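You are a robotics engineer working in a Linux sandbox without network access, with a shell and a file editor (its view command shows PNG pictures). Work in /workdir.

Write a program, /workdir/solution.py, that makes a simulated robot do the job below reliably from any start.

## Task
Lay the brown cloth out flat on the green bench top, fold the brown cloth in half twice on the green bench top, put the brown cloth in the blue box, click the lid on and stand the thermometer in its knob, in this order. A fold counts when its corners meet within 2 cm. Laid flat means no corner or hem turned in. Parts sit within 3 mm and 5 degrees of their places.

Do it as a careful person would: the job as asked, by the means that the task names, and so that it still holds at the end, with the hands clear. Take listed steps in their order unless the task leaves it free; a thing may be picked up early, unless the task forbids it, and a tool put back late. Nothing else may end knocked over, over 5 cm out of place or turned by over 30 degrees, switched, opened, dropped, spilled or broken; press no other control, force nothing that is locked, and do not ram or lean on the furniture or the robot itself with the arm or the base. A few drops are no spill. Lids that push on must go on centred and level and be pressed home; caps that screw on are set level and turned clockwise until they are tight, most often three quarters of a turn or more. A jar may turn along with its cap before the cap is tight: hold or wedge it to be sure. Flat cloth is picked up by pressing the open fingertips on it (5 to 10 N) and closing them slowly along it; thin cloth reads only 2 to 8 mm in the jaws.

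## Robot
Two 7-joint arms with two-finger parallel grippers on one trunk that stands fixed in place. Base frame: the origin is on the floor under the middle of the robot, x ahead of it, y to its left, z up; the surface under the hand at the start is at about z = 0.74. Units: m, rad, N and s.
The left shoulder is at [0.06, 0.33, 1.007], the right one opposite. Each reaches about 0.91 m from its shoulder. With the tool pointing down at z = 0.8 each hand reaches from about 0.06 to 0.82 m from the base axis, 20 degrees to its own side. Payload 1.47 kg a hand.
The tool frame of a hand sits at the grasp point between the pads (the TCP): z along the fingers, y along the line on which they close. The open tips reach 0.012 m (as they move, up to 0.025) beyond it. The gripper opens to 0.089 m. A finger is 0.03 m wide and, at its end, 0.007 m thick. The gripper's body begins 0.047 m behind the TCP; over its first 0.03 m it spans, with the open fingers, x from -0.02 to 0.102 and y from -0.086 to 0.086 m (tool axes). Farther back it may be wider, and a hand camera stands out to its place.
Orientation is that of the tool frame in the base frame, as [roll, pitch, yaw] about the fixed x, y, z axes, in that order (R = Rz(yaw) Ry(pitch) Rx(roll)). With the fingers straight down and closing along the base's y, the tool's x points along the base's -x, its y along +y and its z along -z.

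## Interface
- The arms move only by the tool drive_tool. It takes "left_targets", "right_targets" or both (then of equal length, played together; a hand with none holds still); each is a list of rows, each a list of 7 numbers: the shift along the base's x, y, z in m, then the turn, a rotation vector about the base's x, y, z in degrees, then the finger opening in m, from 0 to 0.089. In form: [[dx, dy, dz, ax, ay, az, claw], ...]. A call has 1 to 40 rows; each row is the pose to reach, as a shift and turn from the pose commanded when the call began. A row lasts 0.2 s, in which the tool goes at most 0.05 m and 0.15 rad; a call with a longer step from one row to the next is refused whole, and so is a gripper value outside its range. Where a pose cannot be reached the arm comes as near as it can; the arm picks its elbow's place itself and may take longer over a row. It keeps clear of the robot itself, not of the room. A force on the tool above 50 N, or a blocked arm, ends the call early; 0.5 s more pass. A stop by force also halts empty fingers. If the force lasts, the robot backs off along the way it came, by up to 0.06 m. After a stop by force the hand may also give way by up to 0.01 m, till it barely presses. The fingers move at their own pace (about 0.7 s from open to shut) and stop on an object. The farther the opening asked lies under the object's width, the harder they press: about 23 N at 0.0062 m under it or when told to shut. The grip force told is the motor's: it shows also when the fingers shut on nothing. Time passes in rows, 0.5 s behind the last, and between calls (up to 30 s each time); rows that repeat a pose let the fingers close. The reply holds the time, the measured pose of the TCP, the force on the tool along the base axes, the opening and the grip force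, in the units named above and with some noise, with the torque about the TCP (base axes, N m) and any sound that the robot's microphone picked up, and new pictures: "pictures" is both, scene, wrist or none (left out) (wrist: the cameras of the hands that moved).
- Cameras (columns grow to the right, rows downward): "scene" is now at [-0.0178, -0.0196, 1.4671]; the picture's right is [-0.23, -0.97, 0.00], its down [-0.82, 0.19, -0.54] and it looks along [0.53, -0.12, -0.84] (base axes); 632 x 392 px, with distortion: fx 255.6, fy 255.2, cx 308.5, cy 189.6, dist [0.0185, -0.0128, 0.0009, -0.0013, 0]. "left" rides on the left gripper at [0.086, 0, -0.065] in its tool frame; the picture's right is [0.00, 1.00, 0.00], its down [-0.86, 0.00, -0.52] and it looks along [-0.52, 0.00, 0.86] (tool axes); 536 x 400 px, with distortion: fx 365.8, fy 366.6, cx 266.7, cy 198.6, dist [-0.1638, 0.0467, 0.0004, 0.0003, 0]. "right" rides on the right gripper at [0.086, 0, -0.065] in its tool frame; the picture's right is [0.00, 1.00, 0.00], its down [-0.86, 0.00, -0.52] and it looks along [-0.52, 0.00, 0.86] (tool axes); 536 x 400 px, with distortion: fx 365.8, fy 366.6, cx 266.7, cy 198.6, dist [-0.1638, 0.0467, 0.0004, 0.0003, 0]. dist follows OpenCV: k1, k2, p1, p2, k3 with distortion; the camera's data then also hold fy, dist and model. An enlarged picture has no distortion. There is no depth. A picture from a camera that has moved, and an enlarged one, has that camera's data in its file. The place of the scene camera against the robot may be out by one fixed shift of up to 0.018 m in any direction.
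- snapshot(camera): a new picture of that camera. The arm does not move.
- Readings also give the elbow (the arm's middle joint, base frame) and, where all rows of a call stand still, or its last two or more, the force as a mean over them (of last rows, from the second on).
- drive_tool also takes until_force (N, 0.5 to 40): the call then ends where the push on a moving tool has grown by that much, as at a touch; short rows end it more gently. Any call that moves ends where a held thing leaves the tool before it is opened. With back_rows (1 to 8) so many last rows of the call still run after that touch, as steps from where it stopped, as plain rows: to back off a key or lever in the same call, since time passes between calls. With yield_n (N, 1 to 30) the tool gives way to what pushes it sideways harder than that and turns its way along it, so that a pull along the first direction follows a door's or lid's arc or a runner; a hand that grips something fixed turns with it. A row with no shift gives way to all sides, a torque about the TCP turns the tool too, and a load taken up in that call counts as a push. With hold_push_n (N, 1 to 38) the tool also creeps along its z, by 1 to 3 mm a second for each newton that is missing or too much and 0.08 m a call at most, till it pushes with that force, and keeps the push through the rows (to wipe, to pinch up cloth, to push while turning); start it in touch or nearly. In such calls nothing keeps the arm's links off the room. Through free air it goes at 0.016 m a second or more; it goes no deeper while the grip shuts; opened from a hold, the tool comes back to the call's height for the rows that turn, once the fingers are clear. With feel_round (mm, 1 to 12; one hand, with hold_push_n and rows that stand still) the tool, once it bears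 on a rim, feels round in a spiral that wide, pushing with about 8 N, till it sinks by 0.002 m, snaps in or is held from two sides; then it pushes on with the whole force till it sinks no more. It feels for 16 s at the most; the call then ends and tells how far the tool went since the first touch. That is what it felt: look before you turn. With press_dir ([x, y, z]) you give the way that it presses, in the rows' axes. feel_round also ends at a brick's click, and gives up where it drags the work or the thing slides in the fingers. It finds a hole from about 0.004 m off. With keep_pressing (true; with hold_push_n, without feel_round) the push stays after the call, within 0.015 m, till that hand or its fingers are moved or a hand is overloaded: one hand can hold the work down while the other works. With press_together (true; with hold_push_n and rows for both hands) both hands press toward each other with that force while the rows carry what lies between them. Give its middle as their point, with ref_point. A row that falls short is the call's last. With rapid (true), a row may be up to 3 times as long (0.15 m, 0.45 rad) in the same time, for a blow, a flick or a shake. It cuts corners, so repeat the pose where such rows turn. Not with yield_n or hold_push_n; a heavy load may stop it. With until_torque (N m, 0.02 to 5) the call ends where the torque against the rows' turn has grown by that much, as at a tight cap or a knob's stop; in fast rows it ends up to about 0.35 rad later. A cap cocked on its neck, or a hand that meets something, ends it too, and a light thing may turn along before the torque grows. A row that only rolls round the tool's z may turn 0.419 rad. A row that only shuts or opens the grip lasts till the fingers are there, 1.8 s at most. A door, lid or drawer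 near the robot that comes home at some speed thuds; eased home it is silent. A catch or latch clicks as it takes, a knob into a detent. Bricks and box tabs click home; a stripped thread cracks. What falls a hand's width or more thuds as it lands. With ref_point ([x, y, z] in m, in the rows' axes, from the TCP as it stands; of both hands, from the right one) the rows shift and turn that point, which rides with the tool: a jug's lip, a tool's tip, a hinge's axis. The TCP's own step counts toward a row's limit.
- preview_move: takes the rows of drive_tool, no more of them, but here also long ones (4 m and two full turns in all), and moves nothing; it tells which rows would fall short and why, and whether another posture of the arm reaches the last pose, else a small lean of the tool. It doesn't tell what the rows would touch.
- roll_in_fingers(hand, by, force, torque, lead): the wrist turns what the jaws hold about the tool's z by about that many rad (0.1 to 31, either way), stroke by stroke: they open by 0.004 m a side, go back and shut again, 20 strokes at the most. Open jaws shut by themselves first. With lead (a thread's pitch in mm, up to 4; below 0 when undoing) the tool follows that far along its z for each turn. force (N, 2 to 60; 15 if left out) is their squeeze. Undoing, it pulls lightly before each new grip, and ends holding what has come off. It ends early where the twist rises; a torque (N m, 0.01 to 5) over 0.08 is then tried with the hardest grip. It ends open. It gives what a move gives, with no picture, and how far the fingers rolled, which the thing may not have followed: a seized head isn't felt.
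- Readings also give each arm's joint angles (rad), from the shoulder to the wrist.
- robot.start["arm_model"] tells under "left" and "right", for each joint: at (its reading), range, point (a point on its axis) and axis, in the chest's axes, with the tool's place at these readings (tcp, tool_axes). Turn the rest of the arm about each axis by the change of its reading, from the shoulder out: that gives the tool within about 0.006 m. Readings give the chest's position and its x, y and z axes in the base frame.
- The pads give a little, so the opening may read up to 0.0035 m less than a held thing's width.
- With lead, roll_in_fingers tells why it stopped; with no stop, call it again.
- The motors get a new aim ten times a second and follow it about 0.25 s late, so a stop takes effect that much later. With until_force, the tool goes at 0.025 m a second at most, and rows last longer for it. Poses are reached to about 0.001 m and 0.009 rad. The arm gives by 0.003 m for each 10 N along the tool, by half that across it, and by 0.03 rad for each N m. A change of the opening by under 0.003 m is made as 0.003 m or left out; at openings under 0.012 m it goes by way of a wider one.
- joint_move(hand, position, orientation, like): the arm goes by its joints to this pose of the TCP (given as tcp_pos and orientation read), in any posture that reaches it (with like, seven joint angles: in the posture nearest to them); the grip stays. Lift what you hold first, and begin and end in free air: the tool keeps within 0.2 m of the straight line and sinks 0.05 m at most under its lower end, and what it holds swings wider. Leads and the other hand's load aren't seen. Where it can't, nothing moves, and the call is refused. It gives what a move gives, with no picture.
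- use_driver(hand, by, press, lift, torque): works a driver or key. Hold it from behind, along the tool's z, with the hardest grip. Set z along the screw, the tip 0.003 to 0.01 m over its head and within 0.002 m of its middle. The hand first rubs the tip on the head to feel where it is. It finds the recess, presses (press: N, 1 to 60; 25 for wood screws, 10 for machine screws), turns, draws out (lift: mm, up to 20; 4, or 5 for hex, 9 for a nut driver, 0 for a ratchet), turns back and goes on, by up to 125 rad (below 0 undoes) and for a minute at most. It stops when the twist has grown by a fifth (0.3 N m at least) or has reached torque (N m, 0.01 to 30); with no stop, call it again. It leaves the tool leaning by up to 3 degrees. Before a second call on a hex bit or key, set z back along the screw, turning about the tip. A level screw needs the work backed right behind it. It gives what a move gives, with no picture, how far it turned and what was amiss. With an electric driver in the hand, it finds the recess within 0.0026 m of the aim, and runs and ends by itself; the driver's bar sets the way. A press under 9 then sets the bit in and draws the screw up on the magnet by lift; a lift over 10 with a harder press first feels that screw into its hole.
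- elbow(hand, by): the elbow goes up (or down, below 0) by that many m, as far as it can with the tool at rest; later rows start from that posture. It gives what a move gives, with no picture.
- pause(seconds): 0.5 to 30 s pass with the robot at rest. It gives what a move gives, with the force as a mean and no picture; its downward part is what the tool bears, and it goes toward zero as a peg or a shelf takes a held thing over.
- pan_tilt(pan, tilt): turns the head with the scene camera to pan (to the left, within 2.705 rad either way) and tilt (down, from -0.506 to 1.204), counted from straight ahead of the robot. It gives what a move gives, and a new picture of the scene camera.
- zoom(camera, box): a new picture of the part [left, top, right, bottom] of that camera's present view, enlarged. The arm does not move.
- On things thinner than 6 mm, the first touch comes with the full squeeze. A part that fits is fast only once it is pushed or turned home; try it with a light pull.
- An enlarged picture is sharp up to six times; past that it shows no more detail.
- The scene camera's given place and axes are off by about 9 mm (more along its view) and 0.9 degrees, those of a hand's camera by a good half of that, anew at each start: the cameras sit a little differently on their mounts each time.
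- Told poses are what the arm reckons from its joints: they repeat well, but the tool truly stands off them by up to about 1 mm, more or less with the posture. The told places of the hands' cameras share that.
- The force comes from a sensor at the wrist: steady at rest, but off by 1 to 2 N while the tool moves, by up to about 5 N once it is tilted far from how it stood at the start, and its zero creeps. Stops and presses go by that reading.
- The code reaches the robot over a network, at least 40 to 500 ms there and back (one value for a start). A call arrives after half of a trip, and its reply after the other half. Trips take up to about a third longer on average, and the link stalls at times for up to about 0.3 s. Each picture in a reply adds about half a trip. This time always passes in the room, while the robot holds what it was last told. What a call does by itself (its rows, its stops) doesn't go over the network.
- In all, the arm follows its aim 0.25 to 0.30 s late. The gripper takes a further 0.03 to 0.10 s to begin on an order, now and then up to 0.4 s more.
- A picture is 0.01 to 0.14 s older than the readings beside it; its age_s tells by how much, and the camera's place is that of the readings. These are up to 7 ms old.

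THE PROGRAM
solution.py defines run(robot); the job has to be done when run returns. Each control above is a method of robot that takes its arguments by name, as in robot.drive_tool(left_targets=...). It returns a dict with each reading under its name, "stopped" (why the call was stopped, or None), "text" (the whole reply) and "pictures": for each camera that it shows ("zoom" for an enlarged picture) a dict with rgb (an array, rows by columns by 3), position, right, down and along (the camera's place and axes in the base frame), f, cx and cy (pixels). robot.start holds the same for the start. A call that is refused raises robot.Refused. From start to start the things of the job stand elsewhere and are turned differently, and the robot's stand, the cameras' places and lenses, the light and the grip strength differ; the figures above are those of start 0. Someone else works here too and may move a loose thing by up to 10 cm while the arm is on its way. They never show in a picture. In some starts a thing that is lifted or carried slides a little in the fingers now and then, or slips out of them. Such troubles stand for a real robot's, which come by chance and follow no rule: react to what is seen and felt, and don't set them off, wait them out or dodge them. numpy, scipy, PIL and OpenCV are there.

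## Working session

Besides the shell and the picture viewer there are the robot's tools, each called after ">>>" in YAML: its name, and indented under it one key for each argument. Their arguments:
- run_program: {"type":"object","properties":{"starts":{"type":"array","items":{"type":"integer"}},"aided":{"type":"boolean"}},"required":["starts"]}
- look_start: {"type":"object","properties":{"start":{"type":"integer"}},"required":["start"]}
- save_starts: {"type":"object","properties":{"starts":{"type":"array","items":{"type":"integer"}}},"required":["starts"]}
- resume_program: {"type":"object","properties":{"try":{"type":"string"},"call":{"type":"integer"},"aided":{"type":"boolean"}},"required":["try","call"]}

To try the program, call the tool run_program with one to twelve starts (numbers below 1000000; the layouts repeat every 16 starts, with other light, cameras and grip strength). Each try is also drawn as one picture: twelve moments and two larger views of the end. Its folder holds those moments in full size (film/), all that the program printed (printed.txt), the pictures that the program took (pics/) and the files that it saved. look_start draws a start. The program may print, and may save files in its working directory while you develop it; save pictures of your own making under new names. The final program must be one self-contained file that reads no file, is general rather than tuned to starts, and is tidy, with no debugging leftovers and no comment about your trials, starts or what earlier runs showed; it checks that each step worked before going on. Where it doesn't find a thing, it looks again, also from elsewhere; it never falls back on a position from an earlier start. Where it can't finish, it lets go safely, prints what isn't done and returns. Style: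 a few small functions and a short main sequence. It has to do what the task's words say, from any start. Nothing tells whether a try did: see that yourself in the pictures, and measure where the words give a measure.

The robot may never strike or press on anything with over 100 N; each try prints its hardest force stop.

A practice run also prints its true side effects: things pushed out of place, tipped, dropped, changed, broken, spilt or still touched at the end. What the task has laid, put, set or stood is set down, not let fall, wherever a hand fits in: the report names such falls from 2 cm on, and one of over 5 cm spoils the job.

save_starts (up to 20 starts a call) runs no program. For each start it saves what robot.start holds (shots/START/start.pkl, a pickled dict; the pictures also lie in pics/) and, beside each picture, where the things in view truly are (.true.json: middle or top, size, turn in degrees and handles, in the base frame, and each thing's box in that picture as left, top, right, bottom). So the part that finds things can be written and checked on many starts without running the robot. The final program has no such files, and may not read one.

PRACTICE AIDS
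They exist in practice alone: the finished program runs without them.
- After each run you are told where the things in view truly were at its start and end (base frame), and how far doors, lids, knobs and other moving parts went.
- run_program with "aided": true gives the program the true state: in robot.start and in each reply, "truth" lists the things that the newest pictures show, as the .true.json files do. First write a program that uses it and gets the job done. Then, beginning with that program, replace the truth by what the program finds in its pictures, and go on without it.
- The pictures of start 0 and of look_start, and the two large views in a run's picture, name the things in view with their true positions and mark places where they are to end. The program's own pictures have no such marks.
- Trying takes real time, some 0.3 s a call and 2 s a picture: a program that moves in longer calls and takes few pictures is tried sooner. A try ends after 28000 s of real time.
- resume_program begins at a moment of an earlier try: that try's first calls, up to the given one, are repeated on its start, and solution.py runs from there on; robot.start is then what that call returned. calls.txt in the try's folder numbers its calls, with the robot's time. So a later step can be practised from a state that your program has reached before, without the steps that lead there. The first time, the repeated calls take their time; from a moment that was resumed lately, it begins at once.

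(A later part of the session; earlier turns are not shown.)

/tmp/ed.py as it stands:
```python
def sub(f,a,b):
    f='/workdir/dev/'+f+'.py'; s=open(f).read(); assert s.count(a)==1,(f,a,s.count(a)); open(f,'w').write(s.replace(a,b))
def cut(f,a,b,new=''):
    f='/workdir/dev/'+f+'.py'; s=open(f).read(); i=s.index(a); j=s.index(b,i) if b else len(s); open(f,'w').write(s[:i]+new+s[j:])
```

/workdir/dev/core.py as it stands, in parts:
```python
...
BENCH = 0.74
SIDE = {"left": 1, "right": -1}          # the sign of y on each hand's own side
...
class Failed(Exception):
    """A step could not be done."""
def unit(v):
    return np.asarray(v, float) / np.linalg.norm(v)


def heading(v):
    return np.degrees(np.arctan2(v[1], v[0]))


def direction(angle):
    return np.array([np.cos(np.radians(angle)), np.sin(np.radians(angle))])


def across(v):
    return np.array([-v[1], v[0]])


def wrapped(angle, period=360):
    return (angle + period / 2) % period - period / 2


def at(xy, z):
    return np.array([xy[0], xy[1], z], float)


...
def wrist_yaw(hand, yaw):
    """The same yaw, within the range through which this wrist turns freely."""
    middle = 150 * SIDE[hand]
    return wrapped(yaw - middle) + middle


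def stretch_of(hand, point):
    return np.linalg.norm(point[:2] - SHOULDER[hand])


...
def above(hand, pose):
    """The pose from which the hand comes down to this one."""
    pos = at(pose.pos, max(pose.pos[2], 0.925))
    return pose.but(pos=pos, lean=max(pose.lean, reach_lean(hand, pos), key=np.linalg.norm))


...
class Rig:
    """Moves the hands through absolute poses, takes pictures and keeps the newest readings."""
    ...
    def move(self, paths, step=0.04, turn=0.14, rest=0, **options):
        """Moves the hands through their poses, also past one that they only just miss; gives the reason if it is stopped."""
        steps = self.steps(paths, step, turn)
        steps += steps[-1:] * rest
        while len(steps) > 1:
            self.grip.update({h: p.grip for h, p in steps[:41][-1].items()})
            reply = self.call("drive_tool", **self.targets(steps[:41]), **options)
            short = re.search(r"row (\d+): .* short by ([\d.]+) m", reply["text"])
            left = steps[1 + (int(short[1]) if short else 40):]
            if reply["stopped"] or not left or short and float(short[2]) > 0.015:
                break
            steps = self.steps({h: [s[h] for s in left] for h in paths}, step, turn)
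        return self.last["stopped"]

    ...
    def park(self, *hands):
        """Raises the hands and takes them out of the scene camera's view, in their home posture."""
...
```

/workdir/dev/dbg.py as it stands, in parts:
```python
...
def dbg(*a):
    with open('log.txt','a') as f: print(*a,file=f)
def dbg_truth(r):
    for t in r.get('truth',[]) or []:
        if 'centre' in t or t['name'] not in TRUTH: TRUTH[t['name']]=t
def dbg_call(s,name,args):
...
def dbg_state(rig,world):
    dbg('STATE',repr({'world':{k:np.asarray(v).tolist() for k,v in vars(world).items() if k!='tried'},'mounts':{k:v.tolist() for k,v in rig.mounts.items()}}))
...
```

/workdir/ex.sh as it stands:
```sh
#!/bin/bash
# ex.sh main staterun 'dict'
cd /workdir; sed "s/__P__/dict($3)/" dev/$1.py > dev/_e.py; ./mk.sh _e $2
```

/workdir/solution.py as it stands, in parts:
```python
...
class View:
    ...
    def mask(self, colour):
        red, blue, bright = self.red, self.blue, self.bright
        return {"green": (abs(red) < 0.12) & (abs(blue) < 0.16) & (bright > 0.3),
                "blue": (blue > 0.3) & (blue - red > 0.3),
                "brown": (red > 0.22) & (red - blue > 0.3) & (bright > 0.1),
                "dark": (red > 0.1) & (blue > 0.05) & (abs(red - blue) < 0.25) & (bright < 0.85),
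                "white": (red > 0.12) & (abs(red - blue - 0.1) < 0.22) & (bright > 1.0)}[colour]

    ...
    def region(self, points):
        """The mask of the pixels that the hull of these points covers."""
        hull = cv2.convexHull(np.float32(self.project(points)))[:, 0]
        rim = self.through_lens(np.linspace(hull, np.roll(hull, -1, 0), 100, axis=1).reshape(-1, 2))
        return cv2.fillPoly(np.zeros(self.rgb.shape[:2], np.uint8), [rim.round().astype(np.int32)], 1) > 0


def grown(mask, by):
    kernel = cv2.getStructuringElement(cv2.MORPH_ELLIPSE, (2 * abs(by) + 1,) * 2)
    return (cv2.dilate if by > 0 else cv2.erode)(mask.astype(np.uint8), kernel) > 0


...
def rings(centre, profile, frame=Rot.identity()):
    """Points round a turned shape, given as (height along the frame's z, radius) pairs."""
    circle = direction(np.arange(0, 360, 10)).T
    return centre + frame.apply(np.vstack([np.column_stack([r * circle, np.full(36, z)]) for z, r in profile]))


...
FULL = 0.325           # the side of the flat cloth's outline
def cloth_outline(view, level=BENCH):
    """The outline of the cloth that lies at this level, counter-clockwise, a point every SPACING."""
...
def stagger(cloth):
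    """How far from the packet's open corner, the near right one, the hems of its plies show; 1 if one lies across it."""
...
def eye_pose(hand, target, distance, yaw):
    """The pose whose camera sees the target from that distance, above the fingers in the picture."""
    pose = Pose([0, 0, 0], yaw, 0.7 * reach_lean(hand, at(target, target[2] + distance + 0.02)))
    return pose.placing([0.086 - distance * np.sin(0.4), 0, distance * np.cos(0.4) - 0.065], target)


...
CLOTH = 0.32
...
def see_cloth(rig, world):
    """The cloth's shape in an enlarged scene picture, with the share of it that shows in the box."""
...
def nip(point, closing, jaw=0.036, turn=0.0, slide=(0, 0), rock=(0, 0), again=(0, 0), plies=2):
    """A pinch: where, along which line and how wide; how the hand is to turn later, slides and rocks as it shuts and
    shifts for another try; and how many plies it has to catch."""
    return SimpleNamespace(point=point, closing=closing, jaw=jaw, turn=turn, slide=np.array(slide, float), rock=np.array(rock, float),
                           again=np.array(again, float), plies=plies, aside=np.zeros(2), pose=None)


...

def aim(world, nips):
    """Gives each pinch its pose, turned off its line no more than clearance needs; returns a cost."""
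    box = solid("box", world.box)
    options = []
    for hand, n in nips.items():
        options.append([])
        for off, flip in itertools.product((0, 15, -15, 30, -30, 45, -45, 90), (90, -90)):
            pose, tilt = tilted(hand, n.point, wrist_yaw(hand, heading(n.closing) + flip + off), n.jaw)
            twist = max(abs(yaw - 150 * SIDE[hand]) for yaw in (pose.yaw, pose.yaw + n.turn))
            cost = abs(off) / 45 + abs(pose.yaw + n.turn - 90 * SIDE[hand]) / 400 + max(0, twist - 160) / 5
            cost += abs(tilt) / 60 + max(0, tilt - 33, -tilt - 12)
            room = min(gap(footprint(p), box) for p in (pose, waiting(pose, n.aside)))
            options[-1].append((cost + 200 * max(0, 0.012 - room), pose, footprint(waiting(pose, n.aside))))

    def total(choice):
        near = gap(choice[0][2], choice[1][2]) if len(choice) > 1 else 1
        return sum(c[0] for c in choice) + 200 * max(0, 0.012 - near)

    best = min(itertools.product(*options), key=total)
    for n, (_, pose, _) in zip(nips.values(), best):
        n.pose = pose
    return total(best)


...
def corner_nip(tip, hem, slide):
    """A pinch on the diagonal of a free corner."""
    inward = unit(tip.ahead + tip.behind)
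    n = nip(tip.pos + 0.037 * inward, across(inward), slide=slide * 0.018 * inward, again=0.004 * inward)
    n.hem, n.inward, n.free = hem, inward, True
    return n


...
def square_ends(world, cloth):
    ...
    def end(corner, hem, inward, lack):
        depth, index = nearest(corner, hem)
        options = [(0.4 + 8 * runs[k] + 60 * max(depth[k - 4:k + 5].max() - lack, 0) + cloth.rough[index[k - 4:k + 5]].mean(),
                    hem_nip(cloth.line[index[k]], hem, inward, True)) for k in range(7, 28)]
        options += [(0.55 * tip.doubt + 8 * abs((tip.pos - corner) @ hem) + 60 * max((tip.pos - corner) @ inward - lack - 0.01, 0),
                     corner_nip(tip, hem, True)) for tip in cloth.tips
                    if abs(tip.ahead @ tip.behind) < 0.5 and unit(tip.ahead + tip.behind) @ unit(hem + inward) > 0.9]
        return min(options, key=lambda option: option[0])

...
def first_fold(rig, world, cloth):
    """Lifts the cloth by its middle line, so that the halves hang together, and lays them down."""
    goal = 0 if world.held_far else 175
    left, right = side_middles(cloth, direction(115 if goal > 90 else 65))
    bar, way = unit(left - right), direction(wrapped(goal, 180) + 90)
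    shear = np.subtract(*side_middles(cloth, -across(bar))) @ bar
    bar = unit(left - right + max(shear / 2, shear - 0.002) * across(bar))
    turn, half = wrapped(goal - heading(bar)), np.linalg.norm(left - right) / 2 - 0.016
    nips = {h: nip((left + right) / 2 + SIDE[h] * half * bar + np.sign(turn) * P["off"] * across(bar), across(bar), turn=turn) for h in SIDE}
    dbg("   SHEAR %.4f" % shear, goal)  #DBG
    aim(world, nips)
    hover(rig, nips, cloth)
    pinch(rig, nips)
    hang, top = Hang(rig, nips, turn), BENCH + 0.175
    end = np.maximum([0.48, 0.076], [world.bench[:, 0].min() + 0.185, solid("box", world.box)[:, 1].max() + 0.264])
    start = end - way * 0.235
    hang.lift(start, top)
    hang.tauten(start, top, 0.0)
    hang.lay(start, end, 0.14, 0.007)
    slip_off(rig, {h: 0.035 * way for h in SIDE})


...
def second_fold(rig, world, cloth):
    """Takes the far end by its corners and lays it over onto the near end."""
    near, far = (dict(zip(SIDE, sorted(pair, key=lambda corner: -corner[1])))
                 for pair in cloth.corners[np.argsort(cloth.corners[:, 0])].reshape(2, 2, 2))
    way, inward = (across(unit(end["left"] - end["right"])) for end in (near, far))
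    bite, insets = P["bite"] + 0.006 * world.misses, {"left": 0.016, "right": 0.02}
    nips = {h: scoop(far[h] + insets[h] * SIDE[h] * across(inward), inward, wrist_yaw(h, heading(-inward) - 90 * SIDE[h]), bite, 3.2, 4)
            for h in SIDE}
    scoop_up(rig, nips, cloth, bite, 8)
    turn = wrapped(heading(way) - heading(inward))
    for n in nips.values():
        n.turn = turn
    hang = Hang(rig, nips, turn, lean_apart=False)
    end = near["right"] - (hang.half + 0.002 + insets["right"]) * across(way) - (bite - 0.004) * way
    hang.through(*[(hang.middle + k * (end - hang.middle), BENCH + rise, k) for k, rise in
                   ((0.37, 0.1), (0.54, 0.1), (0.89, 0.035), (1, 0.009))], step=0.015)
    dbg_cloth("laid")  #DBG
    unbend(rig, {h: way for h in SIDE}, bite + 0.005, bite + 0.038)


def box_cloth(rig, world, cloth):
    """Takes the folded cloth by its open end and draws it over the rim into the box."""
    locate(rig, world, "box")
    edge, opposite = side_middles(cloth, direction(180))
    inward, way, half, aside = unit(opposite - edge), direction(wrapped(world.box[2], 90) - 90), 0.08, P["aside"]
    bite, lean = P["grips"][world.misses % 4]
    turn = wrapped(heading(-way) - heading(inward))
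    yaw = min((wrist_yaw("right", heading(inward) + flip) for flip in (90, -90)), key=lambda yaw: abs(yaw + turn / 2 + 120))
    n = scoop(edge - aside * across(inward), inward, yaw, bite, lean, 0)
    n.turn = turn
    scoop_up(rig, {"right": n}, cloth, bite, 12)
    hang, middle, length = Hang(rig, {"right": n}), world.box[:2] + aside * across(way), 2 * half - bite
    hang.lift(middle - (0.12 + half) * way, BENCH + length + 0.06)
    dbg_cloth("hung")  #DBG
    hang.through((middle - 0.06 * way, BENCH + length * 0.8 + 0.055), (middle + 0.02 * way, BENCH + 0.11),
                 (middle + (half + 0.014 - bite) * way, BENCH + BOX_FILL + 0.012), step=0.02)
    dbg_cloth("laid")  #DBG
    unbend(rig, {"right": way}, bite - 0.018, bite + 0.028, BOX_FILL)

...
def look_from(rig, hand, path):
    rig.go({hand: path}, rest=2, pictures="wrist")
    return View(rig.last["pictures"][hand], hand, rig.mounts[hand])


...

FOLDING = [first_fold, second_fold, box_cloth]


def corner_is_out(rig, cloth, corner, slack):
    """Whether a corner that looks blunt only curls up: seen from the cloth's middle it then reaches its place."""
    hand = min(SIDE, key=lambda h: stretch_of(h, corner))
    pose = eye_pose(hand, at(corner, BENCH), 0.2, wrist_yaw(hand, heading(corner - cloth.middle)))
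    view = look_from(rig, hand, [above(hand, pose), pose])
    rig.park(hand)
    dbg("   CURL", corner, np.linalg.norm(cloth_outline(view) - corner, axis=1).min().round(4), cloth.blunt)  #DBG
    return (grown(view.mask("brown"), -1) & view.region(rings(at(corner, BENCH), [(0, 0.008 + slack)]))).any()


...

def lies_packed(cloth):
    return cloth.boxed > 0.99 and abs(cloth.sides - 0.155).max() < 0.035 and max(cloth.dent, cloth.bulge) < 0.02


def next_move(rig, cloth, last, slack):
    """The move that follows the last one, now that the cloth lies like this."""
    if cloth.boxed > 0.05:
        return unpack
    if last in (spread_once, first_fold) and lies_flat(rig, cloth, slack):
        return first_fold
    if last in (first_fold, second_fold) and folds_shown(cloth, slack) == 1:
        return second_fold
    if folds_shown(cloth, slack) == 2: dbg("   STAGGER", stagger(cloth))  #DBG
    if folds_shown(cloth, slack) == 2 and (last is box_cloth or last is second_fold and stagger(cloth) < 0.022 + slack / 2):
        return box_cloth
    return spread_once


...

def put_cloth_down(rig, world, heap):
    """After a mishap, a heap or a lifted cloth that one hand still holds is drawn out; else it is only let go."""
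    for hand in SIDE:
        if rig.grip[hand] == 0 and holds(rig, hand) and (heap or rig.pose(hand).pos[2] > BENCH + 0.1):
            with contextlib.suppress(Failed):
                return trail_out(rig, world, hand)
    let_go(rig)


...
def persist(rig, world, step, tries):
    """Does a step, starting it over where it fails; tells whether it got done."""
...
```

```bash
cd /workdir; head -3000 runs/054_start21/log.txt | grep "TRUE cloth  \|SEEN\|STAG\|CURL\|LEFT\|FAILED" | cut -c1-200 | head -70
```

```text
   TRUE cloth  [[0.5, 0.003, 0.741], [0.547, -0.057, 0.749], [0.336, -0.086, 0.741], [0.395, 0.085, 0.742]] 0.3 0.789 d [76, 213, 180, 133, 186, 208]
   SEEN sides [0.2081 0.1555 0.2195 0.1914] blunt 0.0364 dent 0.0424 bulge 0.0165 area 0.317 boxed 0.00
STAGE -1 real 121
   TRUE cloth  [[0.5, 0.003, 0.741], [0.547, -0.057, 0.749], [0.336, -0.086, 0.741], [0.395, 0.085, 0.742]] 0.3 0.789 d [76, 213, 180, 133, 186, 208]
   SEEN sides [0.303  0.3036 0.324  0.2572] blunt 0.0124 dent 0.0027 bulge 0.0217 area 0.855 boxed 0.00
STAGE -1 real 332
   TRUE cloth  [[0.5, 0.003, 0.741], [0.547, -0.057, 0.749], [0.336, -0.086, 0.741], [0.395, 0.085, 0.742]] 0.3 0.789 d [76, 213, 180, 133, 186, 208]
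   SEEN sides [0.3306 0.3249 0.3205 0.3165] blunt 0.0082 dent 0.0030 bulge 0.0076 area 1.019 boxed 0.00
   CURL [0.3727 0.201 ] 0.0068 [0.0069 0.0011 0.0003 0.0082]
STAGE 0 real 468
   TRUE cloth  [[0.5, 0.003, 0.741], [0.547, -0.057, 0.749], [0.336, -0.086, 0.741], [0.395, 0.085, 0.742]] 0.3 0.789 d [76, 213, 180, 133, 186, 208]
   SEEN sides [0.3326 0.1629 0.3194 0.1611] blunt 0.0094 dent 0.0012 bulge 0.0068 area 0.514 boxed 0.00
STAGE 1 real 604
   LEFT left 0.00
   LEFT right 0.00
   TRUE cloth  [[0.5, 0.003, 0.741], [0.547, -0.057, 0.749], [0.336, -0.086, 0.741], [0.395, 0.085, 0.742]] 0.3 0.789 d [76, 213, 180, 133, 186, 208]
   SEEN sides [0.1633 0.1626 0.1661 0.1694] blunt 0.0053 dent 0.0006 bulge 0.0021 area 0.267 boxed 0.00
   STAGGER 0.020615528128088305
STAGE 2 real 762
   LEFT right 0.00
   TRUE cloth  [[0.5, 0.003, 0.741], [0.547, -0.057, 0.749], [0.336, -0.086, 0.741], [0.395, 0.085, 0.742]] 0.3 0.789 d [76, 213, 180, 133, 186, 208]
   SEEN sides [0.1151 0.1726 0.1803 0.1687] blunt 0.0201 dent 0.0010 bulge 0.0125 area 0.235 boxed 1.00
STAGE -2 real 917
   TRUE cloth  [[0.5, 0.003, 0.741], [0.547, -0.057, 0.749], [0.336, -0.086, 0.741], [0.395, 0.085, 0.742]] 0.3 0.789 d [76, 213, 180, 133, 186, 208]
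   SEEN sides [0.3101 0.1394 0.2582 0.1692] blunt 0.0679 dent 0.0464 bulge 0.0143 area 0.376 boxed 0.00
STAGE -1 real 1025
   TRUE cloth  [[0.5, 0.003, 0.741], [0.547, -0.057, 0.749], [0.336, -0.086, 0.741], [0.395, 0.085, 0.742]] 0.3 0.789 d [76, 213, 180, 133, 186, 208]
   SEEN sides [0.1961 0.3708 0.2042 0.1755] blunt 0.0449 dent 0.0368 bulge 0.0222 area 0.392 boxed 0.00
STAGE -1 real 1187
   TRUE cloth  [[0.5, 0.003, 0.741], [0.547, -0.057, 0.749], [0.336, -0.086, 0.741], [0.395, 0.085, 0.742]] 0.3 0.789 d [76, 213, 180, 133, 186, 208]
   SEEN sides [0.327  0.3267 0.2791 0.2842] blunt 0.0139 dent 0.0065 bulge 0.0260 area 0.892 boxed 0.00
STAGE -1 real 1329
   TRUE cloth  [[0.402, -0.151, 0.745], [0.383, 0.16, 0.748], [0.7, 0.178, 0.749], [0.716, -0.136, 0.746]] 0.94 0.751 d [311, 317, 314, 314, 443, 445]
   SEEN sides [0.3177 0.3168 0.3272 0.3092] blunt 0.0064 dent 0.0042 bulge 0.0118 area 0.987 boxed 0.00
STAGE -1 real 1466
   TRUE cloth  [[0.402, -0.151, 0.745], [0.383, 0.16, 0.748], [0.7, 0.178, 0.749], [0.716, -0.136, 0.746]] 0.94 0.751 d [311, 317, 314, 314, 443, 445]
   SEEN sides [0.3302 0.3108 0.3152 0.3115] blunt 0.0088 dent 0.0064 bulge 0.0099 area 0.984 boxed 0.00
STAGE -1 real 1615
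   TRUE cloth  [[0.402, -0.151, 0.745], [0.383, 0.16, 0.748], [0.7, 0.178, 0.749], [0.716, -0.136, 0.746]] 0.94 0.751 d [311, 317, 314, 314, 443, 445]
   SEEN sides [0.3216 0.3203 0.3224 0.3165] blunt 0.0068 dent 0.0019 bulge 0.0111 area 1.003 boxed 0.00
STAGE 0 real 1785
   TRUE cloth  [[0.402, -0.151, 0.745], [0.383, 0.16, 0.748], [0.7, 0.178, 0.749], [0.716, -0.136, 0.746]] 0.94 0.751 d [311, 317, 314, 314, 443, 445]
   SEEN sides [0.3351 0.1563 0.3262 0.166 ] blunt 0.0118 dent 0.0020 bulge 0.0088 area 0.517 boxed 0.00
STAGE 1 real 1928
   LEFT left 0.00
   LEFT right 0.90
FAILED a ply stays on the bench
   TRUE cloth  [[0.402, -0.151, 0.745], [0.383, 0.16, 0.748], [0.7, 0.178, 0.749], [0.716, -0.136, 0.746]] 0.94 0.751 d [311, 317, 314, 314, 443, 445]
   SEEN sides [0.3259 0.1602 0.3322 0.1638] blunt 0.0109 dent 0.0033 bulge 0.0055 area 0.519 boxed 0.00
STAGE 1 real 2068
   LEFT left 0.00
   LEFT right 0.00
```

```bash
cd /workdir; cat > /tmp/e1.py <<'E'
exec(open('/tmp/ed.py').read())
sub('core','''        while len(steps) > 1:
            self.grip''','''        for _ in range(8):
            self.grip''')
cut('fold','    shear = np.subtract','    aim(world, nips)','''    turn = wrapped(goal - heading(bar))
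    nips = {hand: nip(end - 0.016 * SIDE[hand] * bar + np.sign(turn) * 0.0055 * across(bar), across(bar), turn=turn)
            for hand, end in zip(SIDE, (left, right))}
''')
sub('fold','P["bite"]','0.031')
sub('fold','''    inward, way, half, aside = unit(opposite - edge), direction(wrapped(world.box[2], 90) - 90), 0.08, P["aside"]
    bite, lean = P["grips"][world.misses % 4]
''','''    inward, way, half, aside = unit(opposite - edge), direction(wrapped(world.box[2], 90) - 90), CLOTH / 4, 0.045
    bite, lean = ((0.045, 4), (0.045, 5), (0.052, 3.5), (0.052, 4.5))[world.misses]
''')
sub('cloth','0.55 * tip.doubt','0.4 * tip.doubt')
sub('cloth','nip(tip.pos + 0.037 * inward','nip(tip.pos + (P["diag"] if slide else 0.037) * inward')
cut('job','def corner_is_out','def lies_packed','''def corner_is_out(rig, cloth, corner, within):
    """Whether a corner that looks blunt only curls up: seen from the cloth's middle it then reaches its place."""
    hand = min(SIDE, key=lambda h: stretch_of(h, corner))
    pose = eye_pose(hand, at(corner, BENCH), 0.2, wrist_yaw(hand, heading(corner - cloth.middle)))
    view = look_from(rig, hand, [above(hand, pose), pose])
    rig.park(hand)
    dbg("   CURL", corner, np.linalg.norm(cloth_outline(view) - corner, axis=1).min().round(4), cloth.blunt)  #DBG
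    return (grown(view.mask("brown"), -1) & view.region(rings(at(corner, BENCH), [(0, within)]))).any()


def lies_flat(rig, cloth, slack):
    """Whether the cloth covers its whole square, out to the corners."""
    blunt = 0.0125 + slack
    return (cloth.area > (0.995 - 3 * slack) * CLOTH ** 2 and abs(cloth.sides - FULL).max() < 0.02 + slack
            and max(cloth.dent, cloth.bulge / 2, cloth.blunt.max() / 3) < 0.008 + slack
            and all(corner_is_out(rig, cloth, corner, blunt) for corner in cloth.corners[cloth.blunt > blunt]))


def folds_shown(cloth):
    """How many neat folds the outline shows; 0 for anything else."""
    short, long = sorted((cloth.sides[::2], cloth.sides[1::2]), key=sum)
    if max(cloth.dent, cloth.bulge) > 0.015 or short.min() < 0.145:
        return 0
    if short.max() < 0.17 and abs(long - FULL).max() < 0.017:
        return 1
    return 2 if cloth.sides.max() < 0.178 else 0


''')
cut('job','    if last in (first_fold, second_fold) and folds_shown','def put_cloth_down','''    if last in (first_fold, second_fold) and folds_shown(cloth) == 1:
        return second_fold
    if folds_shown(cloth) == 2: dbg("   STAGGER", stagger(cloth))  #DBG
    if folds_shown(cloth) == 2 and (last is box_cloth or last is second_fold and stagger(cloth) < 0.023):
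        return box_cloth
    return spread_once


def pack_cloth(rig, world):
    """Spreads the cloth, folds it twice and lays it in the box; spreads it anew where a fold doesn't come out neat."""
    move, area, world.let_go, world.scraped, world.fussy, world.misses = None, 0, [], [], 99, 0
    for count in range(60):
        cloth = see_cloth(rig, world)
        if move is box_cloth and lies_packed(cloth):
            return
        last, move = move, next_move(rig, cloth, move, 0.0004 * np.clip(count - 5, 0, 15))
        world.misses = (world.misses + 1) * (move is last)
        if world.misses > 3 and move in FOLDING:
            move = spread_once
        if rig.last["time_s"] > PATIENCE + 150 * (move in FOLDING):
            break
        if _time.time() - _T0 > P["limit"] + 400 * (move in FOLDING): break  #DBG
        world.shun, area = 0.1 if cloth.area > area + 0.0004 else 1.0, cloth.area
        dbg("STAGE", FOLDING.index(move) if move in FOLDING else -1 - (move is unpack), "real %d" % (_time.time() - _T0)); dbg_state(rig, world)  #DBG
        P["pics"] = P["film"] and move in FOLDING[1:]  #DBG
        try:
            move(rig, world, cloth)
        except Failed as trouble:
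            dbg("FAILED", trouble)  #DBG
            put_cloth_down(rig, world, move is spread_once and not cloth.spread)
        if move is spread_once:
            world.let_go = [rig.pose(hand).pos[:2] for hand in SIDE]
        rig.park()
    raise Failed("the cloth does not come out neat")


''')
sub('job','FOLDING = [first_fold, second_fold, box_cloth]\n','FOLDING = [first_fold, second_fold, box_cloth]\nPATIENCE = 1000        # seconds after which the cloth is not spread again\n')
E
python3 /tmp/e1.py
cat > dev/m1.py <<'E'
P=dict(pics=False,film=False,diag=0.037,limit=1650)
VARIANTS=__P__
def run(robot):
    rig, world = Rig(robot), SimpleNamespace()
    dbg_truth(robot.start)
    import os; k=int((re.findall(r'start(\d+)',os.getcwd())+[0])[0]); P['k']=k
    for group in VARIANTS['v']: P.update(group[k%len(group)]); dbg('VARIANT',group[k%len(group)],os.getcwd(),k)
    steps = [(survey, 3, "finding the things"), (make_room, 4, "making room"), (pack_cloth, 2, "folding and packing the cloth"),
             (close_box, 4, "clicking the lid on"), (stand_in_knob, 4, "standing the thermometer in the knob")]
    for k, (step, tries, _) in enumerate(steps):
        if not persist(rig, world, step, tries):
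            print("Not done:", "; ".join(name for *_, name in steps[k:]))
            return
    print("Done.")
E
sed -i "s/        if 'centre' in t or t\['name'\] not in TRUTH: TRUTH\[t\['name'\]\]=t/        if 'centre' in t or 'own_corners' in t or t['name'] not in TRUTH: TRUTH[t['name']]=t/" dev/dbg.py
./ex.sh m1 "" "v=[[dict(),dict(),dict(diag=0.03)]]"; python3 /tmp/undef.py solution.py; sed -n '/def move/,/return self.last/p' dev/core.py; grep -c "" solution.py
```

```text
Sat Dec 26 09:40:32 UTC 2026
undefined set()
unused ['dbg_resume', '__init__', '__init__', '__init__', '__init__']
    def moved(self, shift, **changes):
        return self.but(pos=self.pos + shift, **changes)

    def toward(self, other, part):
        return Pose(**{k: v + part * (vars(other)[k] - v) for k, v in vars(self).items()})

    @property
    def rot(self):
        swing = Rot.from_rotvec([self.lean[1], -self.lean[0], 0], degrees=True)
        return swing * Rot.from_euler("z", self.yaw, degrees=True) * DOWN

    def point(self, local):
        """Where a point given in the tool's axes is."""
        return self.pos + self.rot.apply(local)

    def placing(self, local, goal):
        """This pose shifted so that a point given in the tool's axes is at the goal."""
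        return self.moved(goal - self.point(local))


def leaning(point, yaw, lean, grip, depth):
    """The pose with this point so far beyond the TCP, the fingers leaning by so much toward the camera's side."""
    return Pose(point, yaw, lean * direction(yaw + 180), grip).placing([0, 0, depth], point)


def wrist_yaw(hand, yaw):
    """The same yaw, within the range through which this wrist turns freely."""
    middle = 150 * SIDE[hand]
    return wrapped(yaw - middle) + middle


def stretch_of(hand, point):
    return np.linalg.norm(point[:2] - SHOULDER[hand])


def reach_lean(hand, point):
    """How far the fingers must point away from the shoulder to reach a point."""
    upright = 0.69 - 2.0 * max(point[2] - 0.9, 0) ** 2
    return unit(point[:2] - SHOULDER[hand]) * np.clip((stretch_of(hand, point) - upright) / 0.0038, 0, 45)


def above(hand, pose):
    """The pose from which the hand comes down to this one."""
    pos = at(pose.pos, max(pose.pos[2], 0.925))
    return pose.but(pos=pos, lean=max(pose.lean, reach_lean(hand, pos), key=np.linalg.norm))


def pose_of(hand, pos, rot, grip=OPEN):
    z = rot.apply([0, 0, 1])
    lean = z[:2] / max(np.linalg.norm(z[:2]), 1e-9) * np.degrees(np.arctan2(np.linalg.norm(z[:2]), -z[2]))
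    twist = Pose(pos, 0, lean).rot.inv() * rot
    return Pose(pos, wrist_yaw(hand, -np.degrees(twist.as_rotvec()[2])), lean, grip)


class Rig:
    """Moves the hands through absolute poses, takes pictures and keeps the newest readings."""

    def __init__(self, robot):
        self.robot, self.last, self.sounds = robot, robot.start, []
        self.grip = {hand: OPEN for hand in SIDE}
        self.mounts = {camera: np.zeros(6) for camera in ("left", "right", "scene")}

    def call(self, name, **args):
        self.last = {**self.last, **getattr(self.robot, name)(**args)}
        self.sounds += [line for line in self.last["text"].splitlines() if line.startswith("heard")]
        dbg_call(self, name, args)  #DBG
        return self.last
    def move(self, paths, step=0.04, turn=0.14, rest=0, **options):
        """Moves the hands through their poses, also past one that they only just miss; gives the reason if it is stopped."""
        steps = self.steps(paths, step, turn)
        steps += steps[-1:] * rest
        for _ in range(8):
            self.grip.update({h: p.grip for h, p in steps[:41][-1].items()})
            reply = self.call("drive_tool", **self.targets(steps[:41]), **options)
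            short = re.search(r"row (\d+): .* short by ([\d.]+) m", reply["text"])
            left = steps[1 + (int(short[1]) if short else 40):]
            if reply["stopped"] or not left or short and float(short[2]) > 0.015:
                break
            steps = self.steps({h: [s[h] for s in left] for h in paths}, step, turn)
        return self.last["stopped"]
1633
```

>>> run_program:
  starts: [32,33,34,35,37,38,40,41,43,44,46,47]
  aided: true

```text
start 32: the program ran to its end; ended at 374 s after 171 calls; force stops 0; side effects: none; picture: runs/055_start32/film.png
truly, at the start (base frame, m): brown cloth middle [0.44, -0.105, 0.758], its own corners [[0.477, -0.031, 0.741], [0.545, -0.1, 0.742], [0.331, -0.171, 0.741], [0.345, 0.009, 0.742]], 33% lying open; green bench top top [0.6, -0.1, 0.74], turned -90.0 degrees; blue box top [0.47, -0.425, 0.798], turned -90.0 degrees; thermometer middle [0.311, 0.16, 0.76], turned 68.0 degrees; white lid middle [0.599, 0.144, 0.76], turned 70.0 degrees; thermometer stand middle [0.33, 0.225, 0.758], turned -90.0 degrees; blue box middle [0.47, -0.425, 0.791], turned -90.0 degrees
truly, at the end (base frame, m): brown cloth middle [0.535, -0.044, 0.75], its own corners [[0.463, -0.123, 0.747], [0.483, -0.132, 0.742], [0.427, -0.048, 0.743], [0.485, -0.125, 0.749]], 21% lying open; green bench top top [0.6, -0.1, 0.74], turned -90.0 degrees; blue box top [0.47, -0.425, 0.798], turned -90.0 degrees; thermometer middle [0.311, 0.16, 0.76], turned 68.0 degrees; white lid middle [0.599, 0.285, 0.76], turned 90.0 degrees; blue box middle [0.47, -0.425, 0.791], turned -90.0 degrees; thermometer stand middle [0.33, 0.225, 0.758], turned -90.0 degrees
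Trouble: the cloth does not come out neat
Trouble: the cloth does not come out neat
Not done: folding and packing the cloth; clicking the lid on; standing the thermometer in the knob

start 33: the program ran to its end; ended at 458 s after 202 calls; force stops 0; side effects: none; picture: runs/055_start33/film.png
truly, at the start (base frame, m): brown cloth middle [0.533, 0.068, 0.755], its own corners [[0.577, 0.116, 0.741], [0.644, 0.084, 0.744], [0.451, -0.044, 0.741], [0.462, 0.175, 0.742]], 37% lying open; green bench top top [0.65, 0.05, 0.74], turned -90.0 degrees; blue box top [0.52, -0.275, 0.798], turned -90.0 degrees; thermometer middle [0.434, 0.282, 0.76], turned -84.0 degrees; white lid middle [0.706, 0.415, 0.76], turned -58.0 degrees; blue box middle [0.52, -0.275, 0.791], turned -90.0 degrees; thermometer stand middle [0.386, 0.375, 0.758], turned -94.0 degrees
truly, at the end (base frame, m): brown cloth middle [0.48, 0.085, 0.743], its own corners [[0.644, 0.243, 0.746], [0.615, -0.037, 0.744], [0.317, -0.029, 0.741], [0.334, 0.236, 0.751]], 88% lying open; green bench top top [0.65, 0.05, 0.74], turned -90.0 degrees; blue box top [0.52, -0.275, 0.798], turned -90.0 degrees; thermometer middle [0.494, 0.383, 0.76], turned -164.0 degrees; white lid middle [0.707, 0.435, 0.76], turned -90.0 degrees; thermometer stand middle [0.386, 0.375, 0.758], turned -94.0 degrees; blue box middle [0.52, -0.275, 0.791], turned -90.0 degrees
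Trouble: the cloth does not come out neat
Trouble: the cloth does not come out neat
Not done: folding and packing the cloth; clicking the lid on; standing the thermometer in the knob

start 34: the program ran to its end; ended at 467 s after 194 calls; force stops 0; side effects: none; picture: runs/055_start34/film.png
truly, at the start (base frame, m): brown cloth middle [0.513, -0.011, 0.757], its own corners [[0.579, 0.024, 0.741], [0.617, -0.043, 0.747], [0.4, -0.076, 0.741], [0.486, 0.125, 0.741]], 35% lying open; green bench top top [0.7, 0.05, 0.74], turned -90.0 degrees; blue box top [0.57, -0.275, 0.798], turned -90.0 degrees; thermometer middle [0.541, 0.241, 0.76], turned -147.0 degrees; white lid middle [0.756, 0.336, 0.76], turned 8.0 degrees; thermometer stand middle [0.43, 0.375, 0.758], turned -90.0 degrees; blue box middle [0.57, -0.275, 0.791], turned -90.0 degrees
truly, at the end (base frame, m): brown cloth middle [0.553, 0.07, 0.743], its own corners [[0.412, -0.029, 0.741], [0.388, 0.215, 0.75], [0.708, 0.231, 0.747], [0.623, -0.071, 0.745]], 79% lying open; green bench top top [0.7, 0.05, 0.74], turned -90.0 degrees; blue box top [0.57, -0.275, 0.798], turned -90.0 degrees; thermometer middle [0.541, 0.379, 0.76], turned 135.0 degrees; white lid middle [0.734, 0.437, 0.76], turned 2.0 degrees; thermometer stand middle [0.43, 0.375, 0.758], turned -90.0 degrees; blue box middle [0.57, -0.275, 0.791], turned -90.0 degrees
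Trouble: the cloth does not come out neat
Trouble: the cloth does not come out neat
Not done: folding and packing the cloth; clicking the lid on; standing the thermometer in the knob

start 35: the program ran to its end; ended at 458 s after 194 calls; force stops 0; side effects: none; picture: runs/055_start35/film.png
truly, at the start (base frame, m): brown cloth middle [0.485, 0.02, 0.756], its own corners [[0.538, 0.059, 0.741], [0.59, 0.013, 0.741], [0.404, -0.063, 0.741], [0.453, 0.128, 0.742]], 29% lying open; green bench top top [0.65, 0.05, 0.74], turned -90.0 degrees; blue box top [0.52, -0.275, 0.798], turned -90.0 degrees; thermometer middle [0.421, 0.217, 0.76], turned 108.0 degrees; white lid middle [0.707, 0.322, 0.76], turned 110.0 degrees; blue box middle [0.52, -0.275, 0.791], turned -90.0 degrees; thermometer stand middle [0.38, 0.375, 0.758], turned -90.0 degrees
truly, at the end (base frame, m): brown cloth middle [0.483, 0.086, 0.743], its own corners [[0.654, 0.231, 0.745], [0.616, -0.074, 0.741], [0.329, -0.07, 0.743], [0.331, 0.252, 0.741]], 90% lying open; green bench top top [0.65, 0.05, 0.74], turned -90.0 degrees; blue box top [0.52, -0.275, 0.798], turned -90.0 degrees; thermometer middle [0.482, 0.376, 0.76], turned 28.0 degrees; white lid middle [0.708, 0.442, 0.76], turned 90.0 degrees; thermometer stand middle [0.38, 0.375, 0.758], turned -90.0 degrees; blue box middle [0.52, -0.275, 0.791], turned -90.0 degrees
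Trouble: the cloth does not come out neat
Trouble: the cloth does not come out neat
Not done: folding and packing the cloth; clicking the lid on; standing the thermometer in the knob

start 37: the program ran to its end; ended at 440 s after 200 calls; force stops 0; side effects: none; picture: runs/055_start37/film.png
truly, at the start (base frame, m): brown cloth middle [0.443, -0.038, 0.755], its own corners [[0.5, 0.003, 0.741], [0.547, -0.057, 0.749], [0.336, -0.086, 0.741], [0.395, 0.085, 0.742]], 30% lying open; green bench top top [0.6, 0.0, 0.74], turned -90.0 degrees; blue box top [0.47, -0.325, 0.798], turned -90.0 degrees; thermometer middle [0.325, 0.114, 0.76], turned 130.0 degrees; white lid middle [0.54, 0.387, 0.76], turned 111.0 degrees; blue box middle [0.47, -0.325, 0.791], turned -90.0 degrees; thermometer stand middle [0.309, 0.218, 0.758], turned -95.0 degrees
truly, at the end (base frame, m): 
Trouble: the cloth does not come out neat
Trouble: the cloth does not come out neat
Not done: folding and packing the cloth; clicking the lid on; standing the thermometer in the knob

start 38: the program ran to its end; ended at 407 s after 169 calls; force stops 0; side effects: none; picture: runs/055_start38/film.png
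truly, at the start (base frame, m): brown cloth middle [0.515, 0.082, 0.756], its own corners [[0.569, 0.121, 0.741], [0.618, 0.088, 0.752], [0.45, -0.022, 0.741], [0.506, 0.191, 0.742]], 33% lying open; green bench top top [0.65, 0.05, 0.74], turned -90.0 degrees; blue box top [0.52, -0.275, 0.798], turned -90.0 degrees; thermometer middle [0.492, 0.308, 0.76], turned 58.0 degrees; white lid middle [0.773, 0.264, 0.76], turned -107.0 degrees; blue box middle [0.52, -0.275, 0.791], turned -90.0 degrees; thermometer stand middle [0.38, 0.375, 0.758], turned -90.0 degrees
truly, at the end (base frame, m): brown cloth middle [0.557, 0.042, 0.749], its own corners [[0.664, 0.231, 0.744], [0.645, -0.058, 0.744], [0.651, -0.063, 0.741], [0.39, 0.071, 0.741]], 52% lying open; green bench top top [0.65, 0.05, 0.74], turned -90.0 degrees; blue box top [0.52, -0.275, 0.798], turned -90.0 degrees; thermometer middle [0.492, 0.308, 0.76], turned 58.0 degrees; white lid middle [0.733, 0.443, 0.76], turned -107.0 degrees; thermometer stand middle [0.38, 0.375, 0.758], turned -90.0 degrees; blue box middle [0.52, -0.275, 0.791], turned -90.0 degrees
Trouble: the cloth does not come out neat
Trouble: the cloth does not come out neat
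Not done: folding and packing the cloth; clicking the lid on; standing the thermometer in the knob

start 40: the program ran to its end; ended at 391 s after 195 calls; force stops 0; side effects: cb cloth on the floor; picture: runs/055_start40/film.png
truly, at the start (base frame, m): brown cloth middle [0.397, 0.034, 0.757], its own corners [[0.457, 0.062, 0.741], [0.497, -0.005, 0.743], [0.279, 0.01, 0.741], [0.369, 0.16, 0.742]], 31% lying open; green bench top top [0.55, 0.05, 0.74], turned -90.0 degrees; blue box top [0.42, -0.275, 0.798], turned -90.0 degrees; thermometer middle [0.298, 0.465, 0.76], turned 0.0 degrees; white lid middle [0.584, 0.379, 0.76], turned -17.0 degrees; blue box middle [0.42, -0.275, 0.791], turned -90.0 degrees; thermometer stand middle [0.28, 0.375, 0.758], turned -90.0 degrees
truly, at the end (base frame, m): brown cloth middle [0.248, 0.161, 0.023], its own corners [[0.092, 0.129, 0.066], [0.221, 0.189, 0.016], [0.335, 0.266, 0.001], [0.242, 0.108, 0.001]], 32% lying open; green bench top top [0.55, 0.05, 0.74], turned -90.0 degrees; blue box top [0.42, -0.275, 0.798], turned -90.0 degrees; thermometer middle [0.298, 0.465, 0.76], turned 0.0 degrees; white lid middle [0.584, 0.439, 0.76], turned 0.0 degrees; thermometer stand middle [0.28, 0.375, 0.758], turned -90.0 degrees; blue box middle [0.42, -0.275, 0.791], turned -90.0 degrees
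Trouble: the cloth is not where it was looked for
Trouble: the cloth is not where it was looked for
Not done: folding and packing the cloth; clicking the lid on; standing the thermometer in the knob

start 41: the program ran to its end; ended at 517 s after 226 calls; force stops 0; side effects: none; picture: runs/055_start41/film.png
truly, at the start (base frame, m): brown cloth middle [0.428, 0.004, 0.756], its own corners [[0.463, 0.061, 0.741], [0.537, 0.034, 0.744], [0.334, -0.088, 0.743], [0.336, 0.098, 0.742]], 32% lying open; green bench top top [0.6, 0.05, 0.74], turned -90.0 degrees; blue box top [0.47, -0.275, 0.798], turned -90.0 degrees; thermometer middle [0.362, 0.386, 0.768], turned -112.0 degrees; white lid middle [0.626, 0.288, 0.76], turned 164.0 degrees; blue box middle [0.47, -0.275, 0.791], turned -90.0 degrees; thermometer stand middle [0.372, 0.415, 0.758], turned -94.0 degrees
truly, at the end (base frame, m): brown cloth middle [0.351, 0.021, 0.745], its own corners [[0.263, -0.048, 0.759], [0.258, -0.05, 0.743], [0.286, -0.039, 0.741], [0.291, -0.022, 0.741]], 27% lying open; green bench top top [0.6, 0.05, 0.74], turned -90.0 degrees; blue box top [0.47, -0.275, 0.798], turned -90.0 degrees; thermometer middle [0.362, 0.386, 0.768], turned -112.0 degrees; white lid middle [0.686, 0.449, 0.76], turned 164.0 degrees; thermometer stand middle [0.372, 0.415, 0.758], turned -94.0 degrees; blue box middle [0.47, -0.275, 0.791], turned -90.0 degrees
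Trouble: the cloth does not come out neat
Trouble: the cloth does not come out neat
Not done: folding and packing the cloth; clicking the lid on; standing the thermometer in the knob

start 43: the program ran to its end; ended at 503 s after 203 calls; force stops 0; side effects: none; picture: runs/055_start43/film.png
truly, at the start (base frame, m): brown cloth middle [0.58, 0.005, 0.756], its own corners [[0.616, 0.06, 0.741], [0.668, 0.025, 0.741], [0.488, -0.059, 0.741], [0.506, 0.12, 0.742]], 31% lying open; green bench top top [0.7, 0.0, 0.74], turned -90.0 degrees; blue box top [0.57, -0.325, 0.798], turned -90.0 degrees; thermometer middle [0.431, 0.18, 0.76], turned 160.0 degrees; white lid middle [0.677, 0.335, 0.76], turned 147.0 degrees; blue box middle [0.57, -0.325, 0.791], turned -90.0 degrees; thermometer stand middle [0.43, 0.325, 0.758], turned -90.0 degrees
truly, at the end (base frame, m): brown cloth middle [0.624, 0.069, 0.747], its own corners [[0.506, 0.033, 0.741], [0.573, -0.014, 0.746], [0.559, -0.009, 0.748], [0.562, -0.011, 0.741]], 27% lying open; green bench top top [0.7, 0.0, 0.74], turned -90.0 degrees; blue box top [0.57, -0.325, 0.798], turned -90.0 degrees; thermometer middle [0.511, 0.418, 0.76], turned 79.0 degrees; white lid middle [0.697, 0.395, 0.76], turned -180.0 degrees; thermometer stand middle [0.43, 0.325, 0.758], turned -90.0 degrees; blue box middle [0.57, -0.325, 0.791], turned -90.0 degrees
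Trouble: the cloth does not come out neat
Trouble: the cloth does not come out neat
Not done: folding and packing the cloth; clicking the lid on; standing the thermometer in the knob

start 44: the program ran to its end; ended at 443 s after 192 calls; force stops 0; side effects: none; picture: runs/055_start44/film.png
truly, at the start (base frame, m): brown cloth middle [0.55, 0.034, 0.756], its own corners [[0.599, 0.068, 0.741], [0.645, 0.004, 0.741], [0.436, -0.078, 0.743], [0.498, 0.145, 0.742]], 32% lying open; green bench top top [0.7, 0.05, 0.74], turned -90.0 degrees; blue box top [0.57, -0.275, 0.798], turned -90.0 degrees; thermometer middle [0.478, 0.463, 0.76], turned 168.0 degrees; white lid middle [0.755, 0.235, 0.76], turned -170.0 degrees; blue box middle [0.57, -0.275, 0.791], turned -90.0 degrees; thermometer stand middle [0.43, 0.375, 0.758], turned -90.0 degrees
truly, at the end (base frame, m): brown cloth middle [0.551, 0.088, 0.744], its own corners [[0.387, 0.242, 0.747], [0.647, 0.15, 0.744], [0.64, -0.067, 0.742], [0.417, -0.019, 0.741]], 77% lying open; green bench top top [0.7, 0.05, 0.74], turned -90.0 degrees; blue box top [0.57, -0.275, 0.798], turned -90.0 degrees; thermometer middle [0.478, 0.463, 0.76], turned 168.0 degrees; white lid middle [0.735, 0.436, 0.76], turned 180.0 degrees; thermometer stand middle [0.43, 0.375, 0.758], turned -90.0 degrees; blue box middle [0.57, -0.275, 0.791], turned -90.0 degrees
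Trouble: the cloth does not come out neat
Trouble: the cloth does not come out neat
Not done: folding and packing the cloth; clicking the lid on; standing the thermometer in the knob

start 46: the program ran to its end; ended at 419 s after 180 calls; force stops 0; side effects: none; picture: runs/055_start46/film.png
truly, at the start (base frame, m): brown cloth middle [0.406, -0.054, 0.758], its own corners [[0.456, -0.012, 0.741], [0.514, -0.054, 0.742], [0.281, -0.139, 0.743], [0.395, 0.067, 0.741]], 37% lying open; green bench top top [0.6, 0.0, 0.74], turned -90.0 degrees; blue box top [0.47, -0.325, 0.798], turned -90.0 degrees; thermometer middle [0.366, 0.473, 0.76], turned -21.0 degrees; white lid middle [0.605, 0.237, 0.76], turned -66.0 degrees; thermometer stand middle [0.33, 0.325, 0.758], turned -90.0 degrees; blue box middle [0.47, -0.325, 0.791], turned -90.0 degrees
truly, at the end (base frame, m): brown cloth middle [0.53, 0.054, 0.745], its own corners [[0.485, -0.029, 0.752], [0.468, -0.022, 0.749], [0.433, -0.013, 0.757], [0.427, -0.009, 0.741]], 28% lying open; green bench top top [0.6, 0.0, 0.74], turned -90.0 degrees; blue box top [0.47, -0.325, 0.798], turned -90.0 degrees; thermometer middle [0.366, 0.473, 0.76], turned -21.0 degrees; white lid middle [0.605, 0.396, 0.76], turned -90.0 degrees; blue box middle [0.47, -0.325, 0.791], turned -90.0 degrees; thermometer stand middle [0.33, 0.325, 0.758], turned -90.0 degrees
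Trouble: the cloth does not come out neat
Trouble: the cloth does not come out neat
Not done: folding and packing the cloth; clicking the lid on; standing the thermometer in the knob

start 47: the program ran to its end; ended at 446 s after 185 calls; force stops 1, the hardest at 50 N; side effects: none; picture: runs/055_start47/film.png
truly, at the start (base frame, m): brown cloth middle [0.506, -0.069, 0.756], its own corners [[0.539, -0.022, 0.741], [0.604, -0.048, 0.746], [0.454, -0.176, 0.741], [0.43, 0.028, 0.742]], 26% lying open; green bench top top [0.65, -0.05, 0.74], turned -90.0 degrees; blue box top [0.52, -0.375, 0.798], turned -90.0 degrees; thermometer middle [0.334, 0.334, 0.752], turned 69.0 degrees; white lid middle [0.672, 0.248, 0.76], turned 156.0 degrees; blue box middle [0.52, -0.375, 0.791], turned -90.0 degrees
truly, at the end (base frame, m): brown cloth middle [0.42, 0.085, 0.751], its own corners [[0.551, -0.022, 0.747], [0.487, 0.126, 0.741], [0.337, 0.019, 0.741], [0.501, -0.013, 0.745]], 30% lying open; green bench top top [0.65, -0.05, 0.74], turned -90.0 degrees; blue box top [0.52, -0.375, 0.798], turned -90.0 degrees; thermometer middle [0.334, 0.334, 0.752], turned 69.0 degrees; white lid middle [0.733, 0.346, 0.76], turned 155.0 degrees; blue box middle [0.52, -0.375, 0.791], turned -90.0 degrees; thermometer stand middle [0.382, 0.283, 0.758], turned -93.0 degrees
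Trouble: the cloth does not come out neat
Trouble: the cloth does not come out neat
Not done: folding and packing the cloth; clicking the lid on; standing the thermometer in the knob
```

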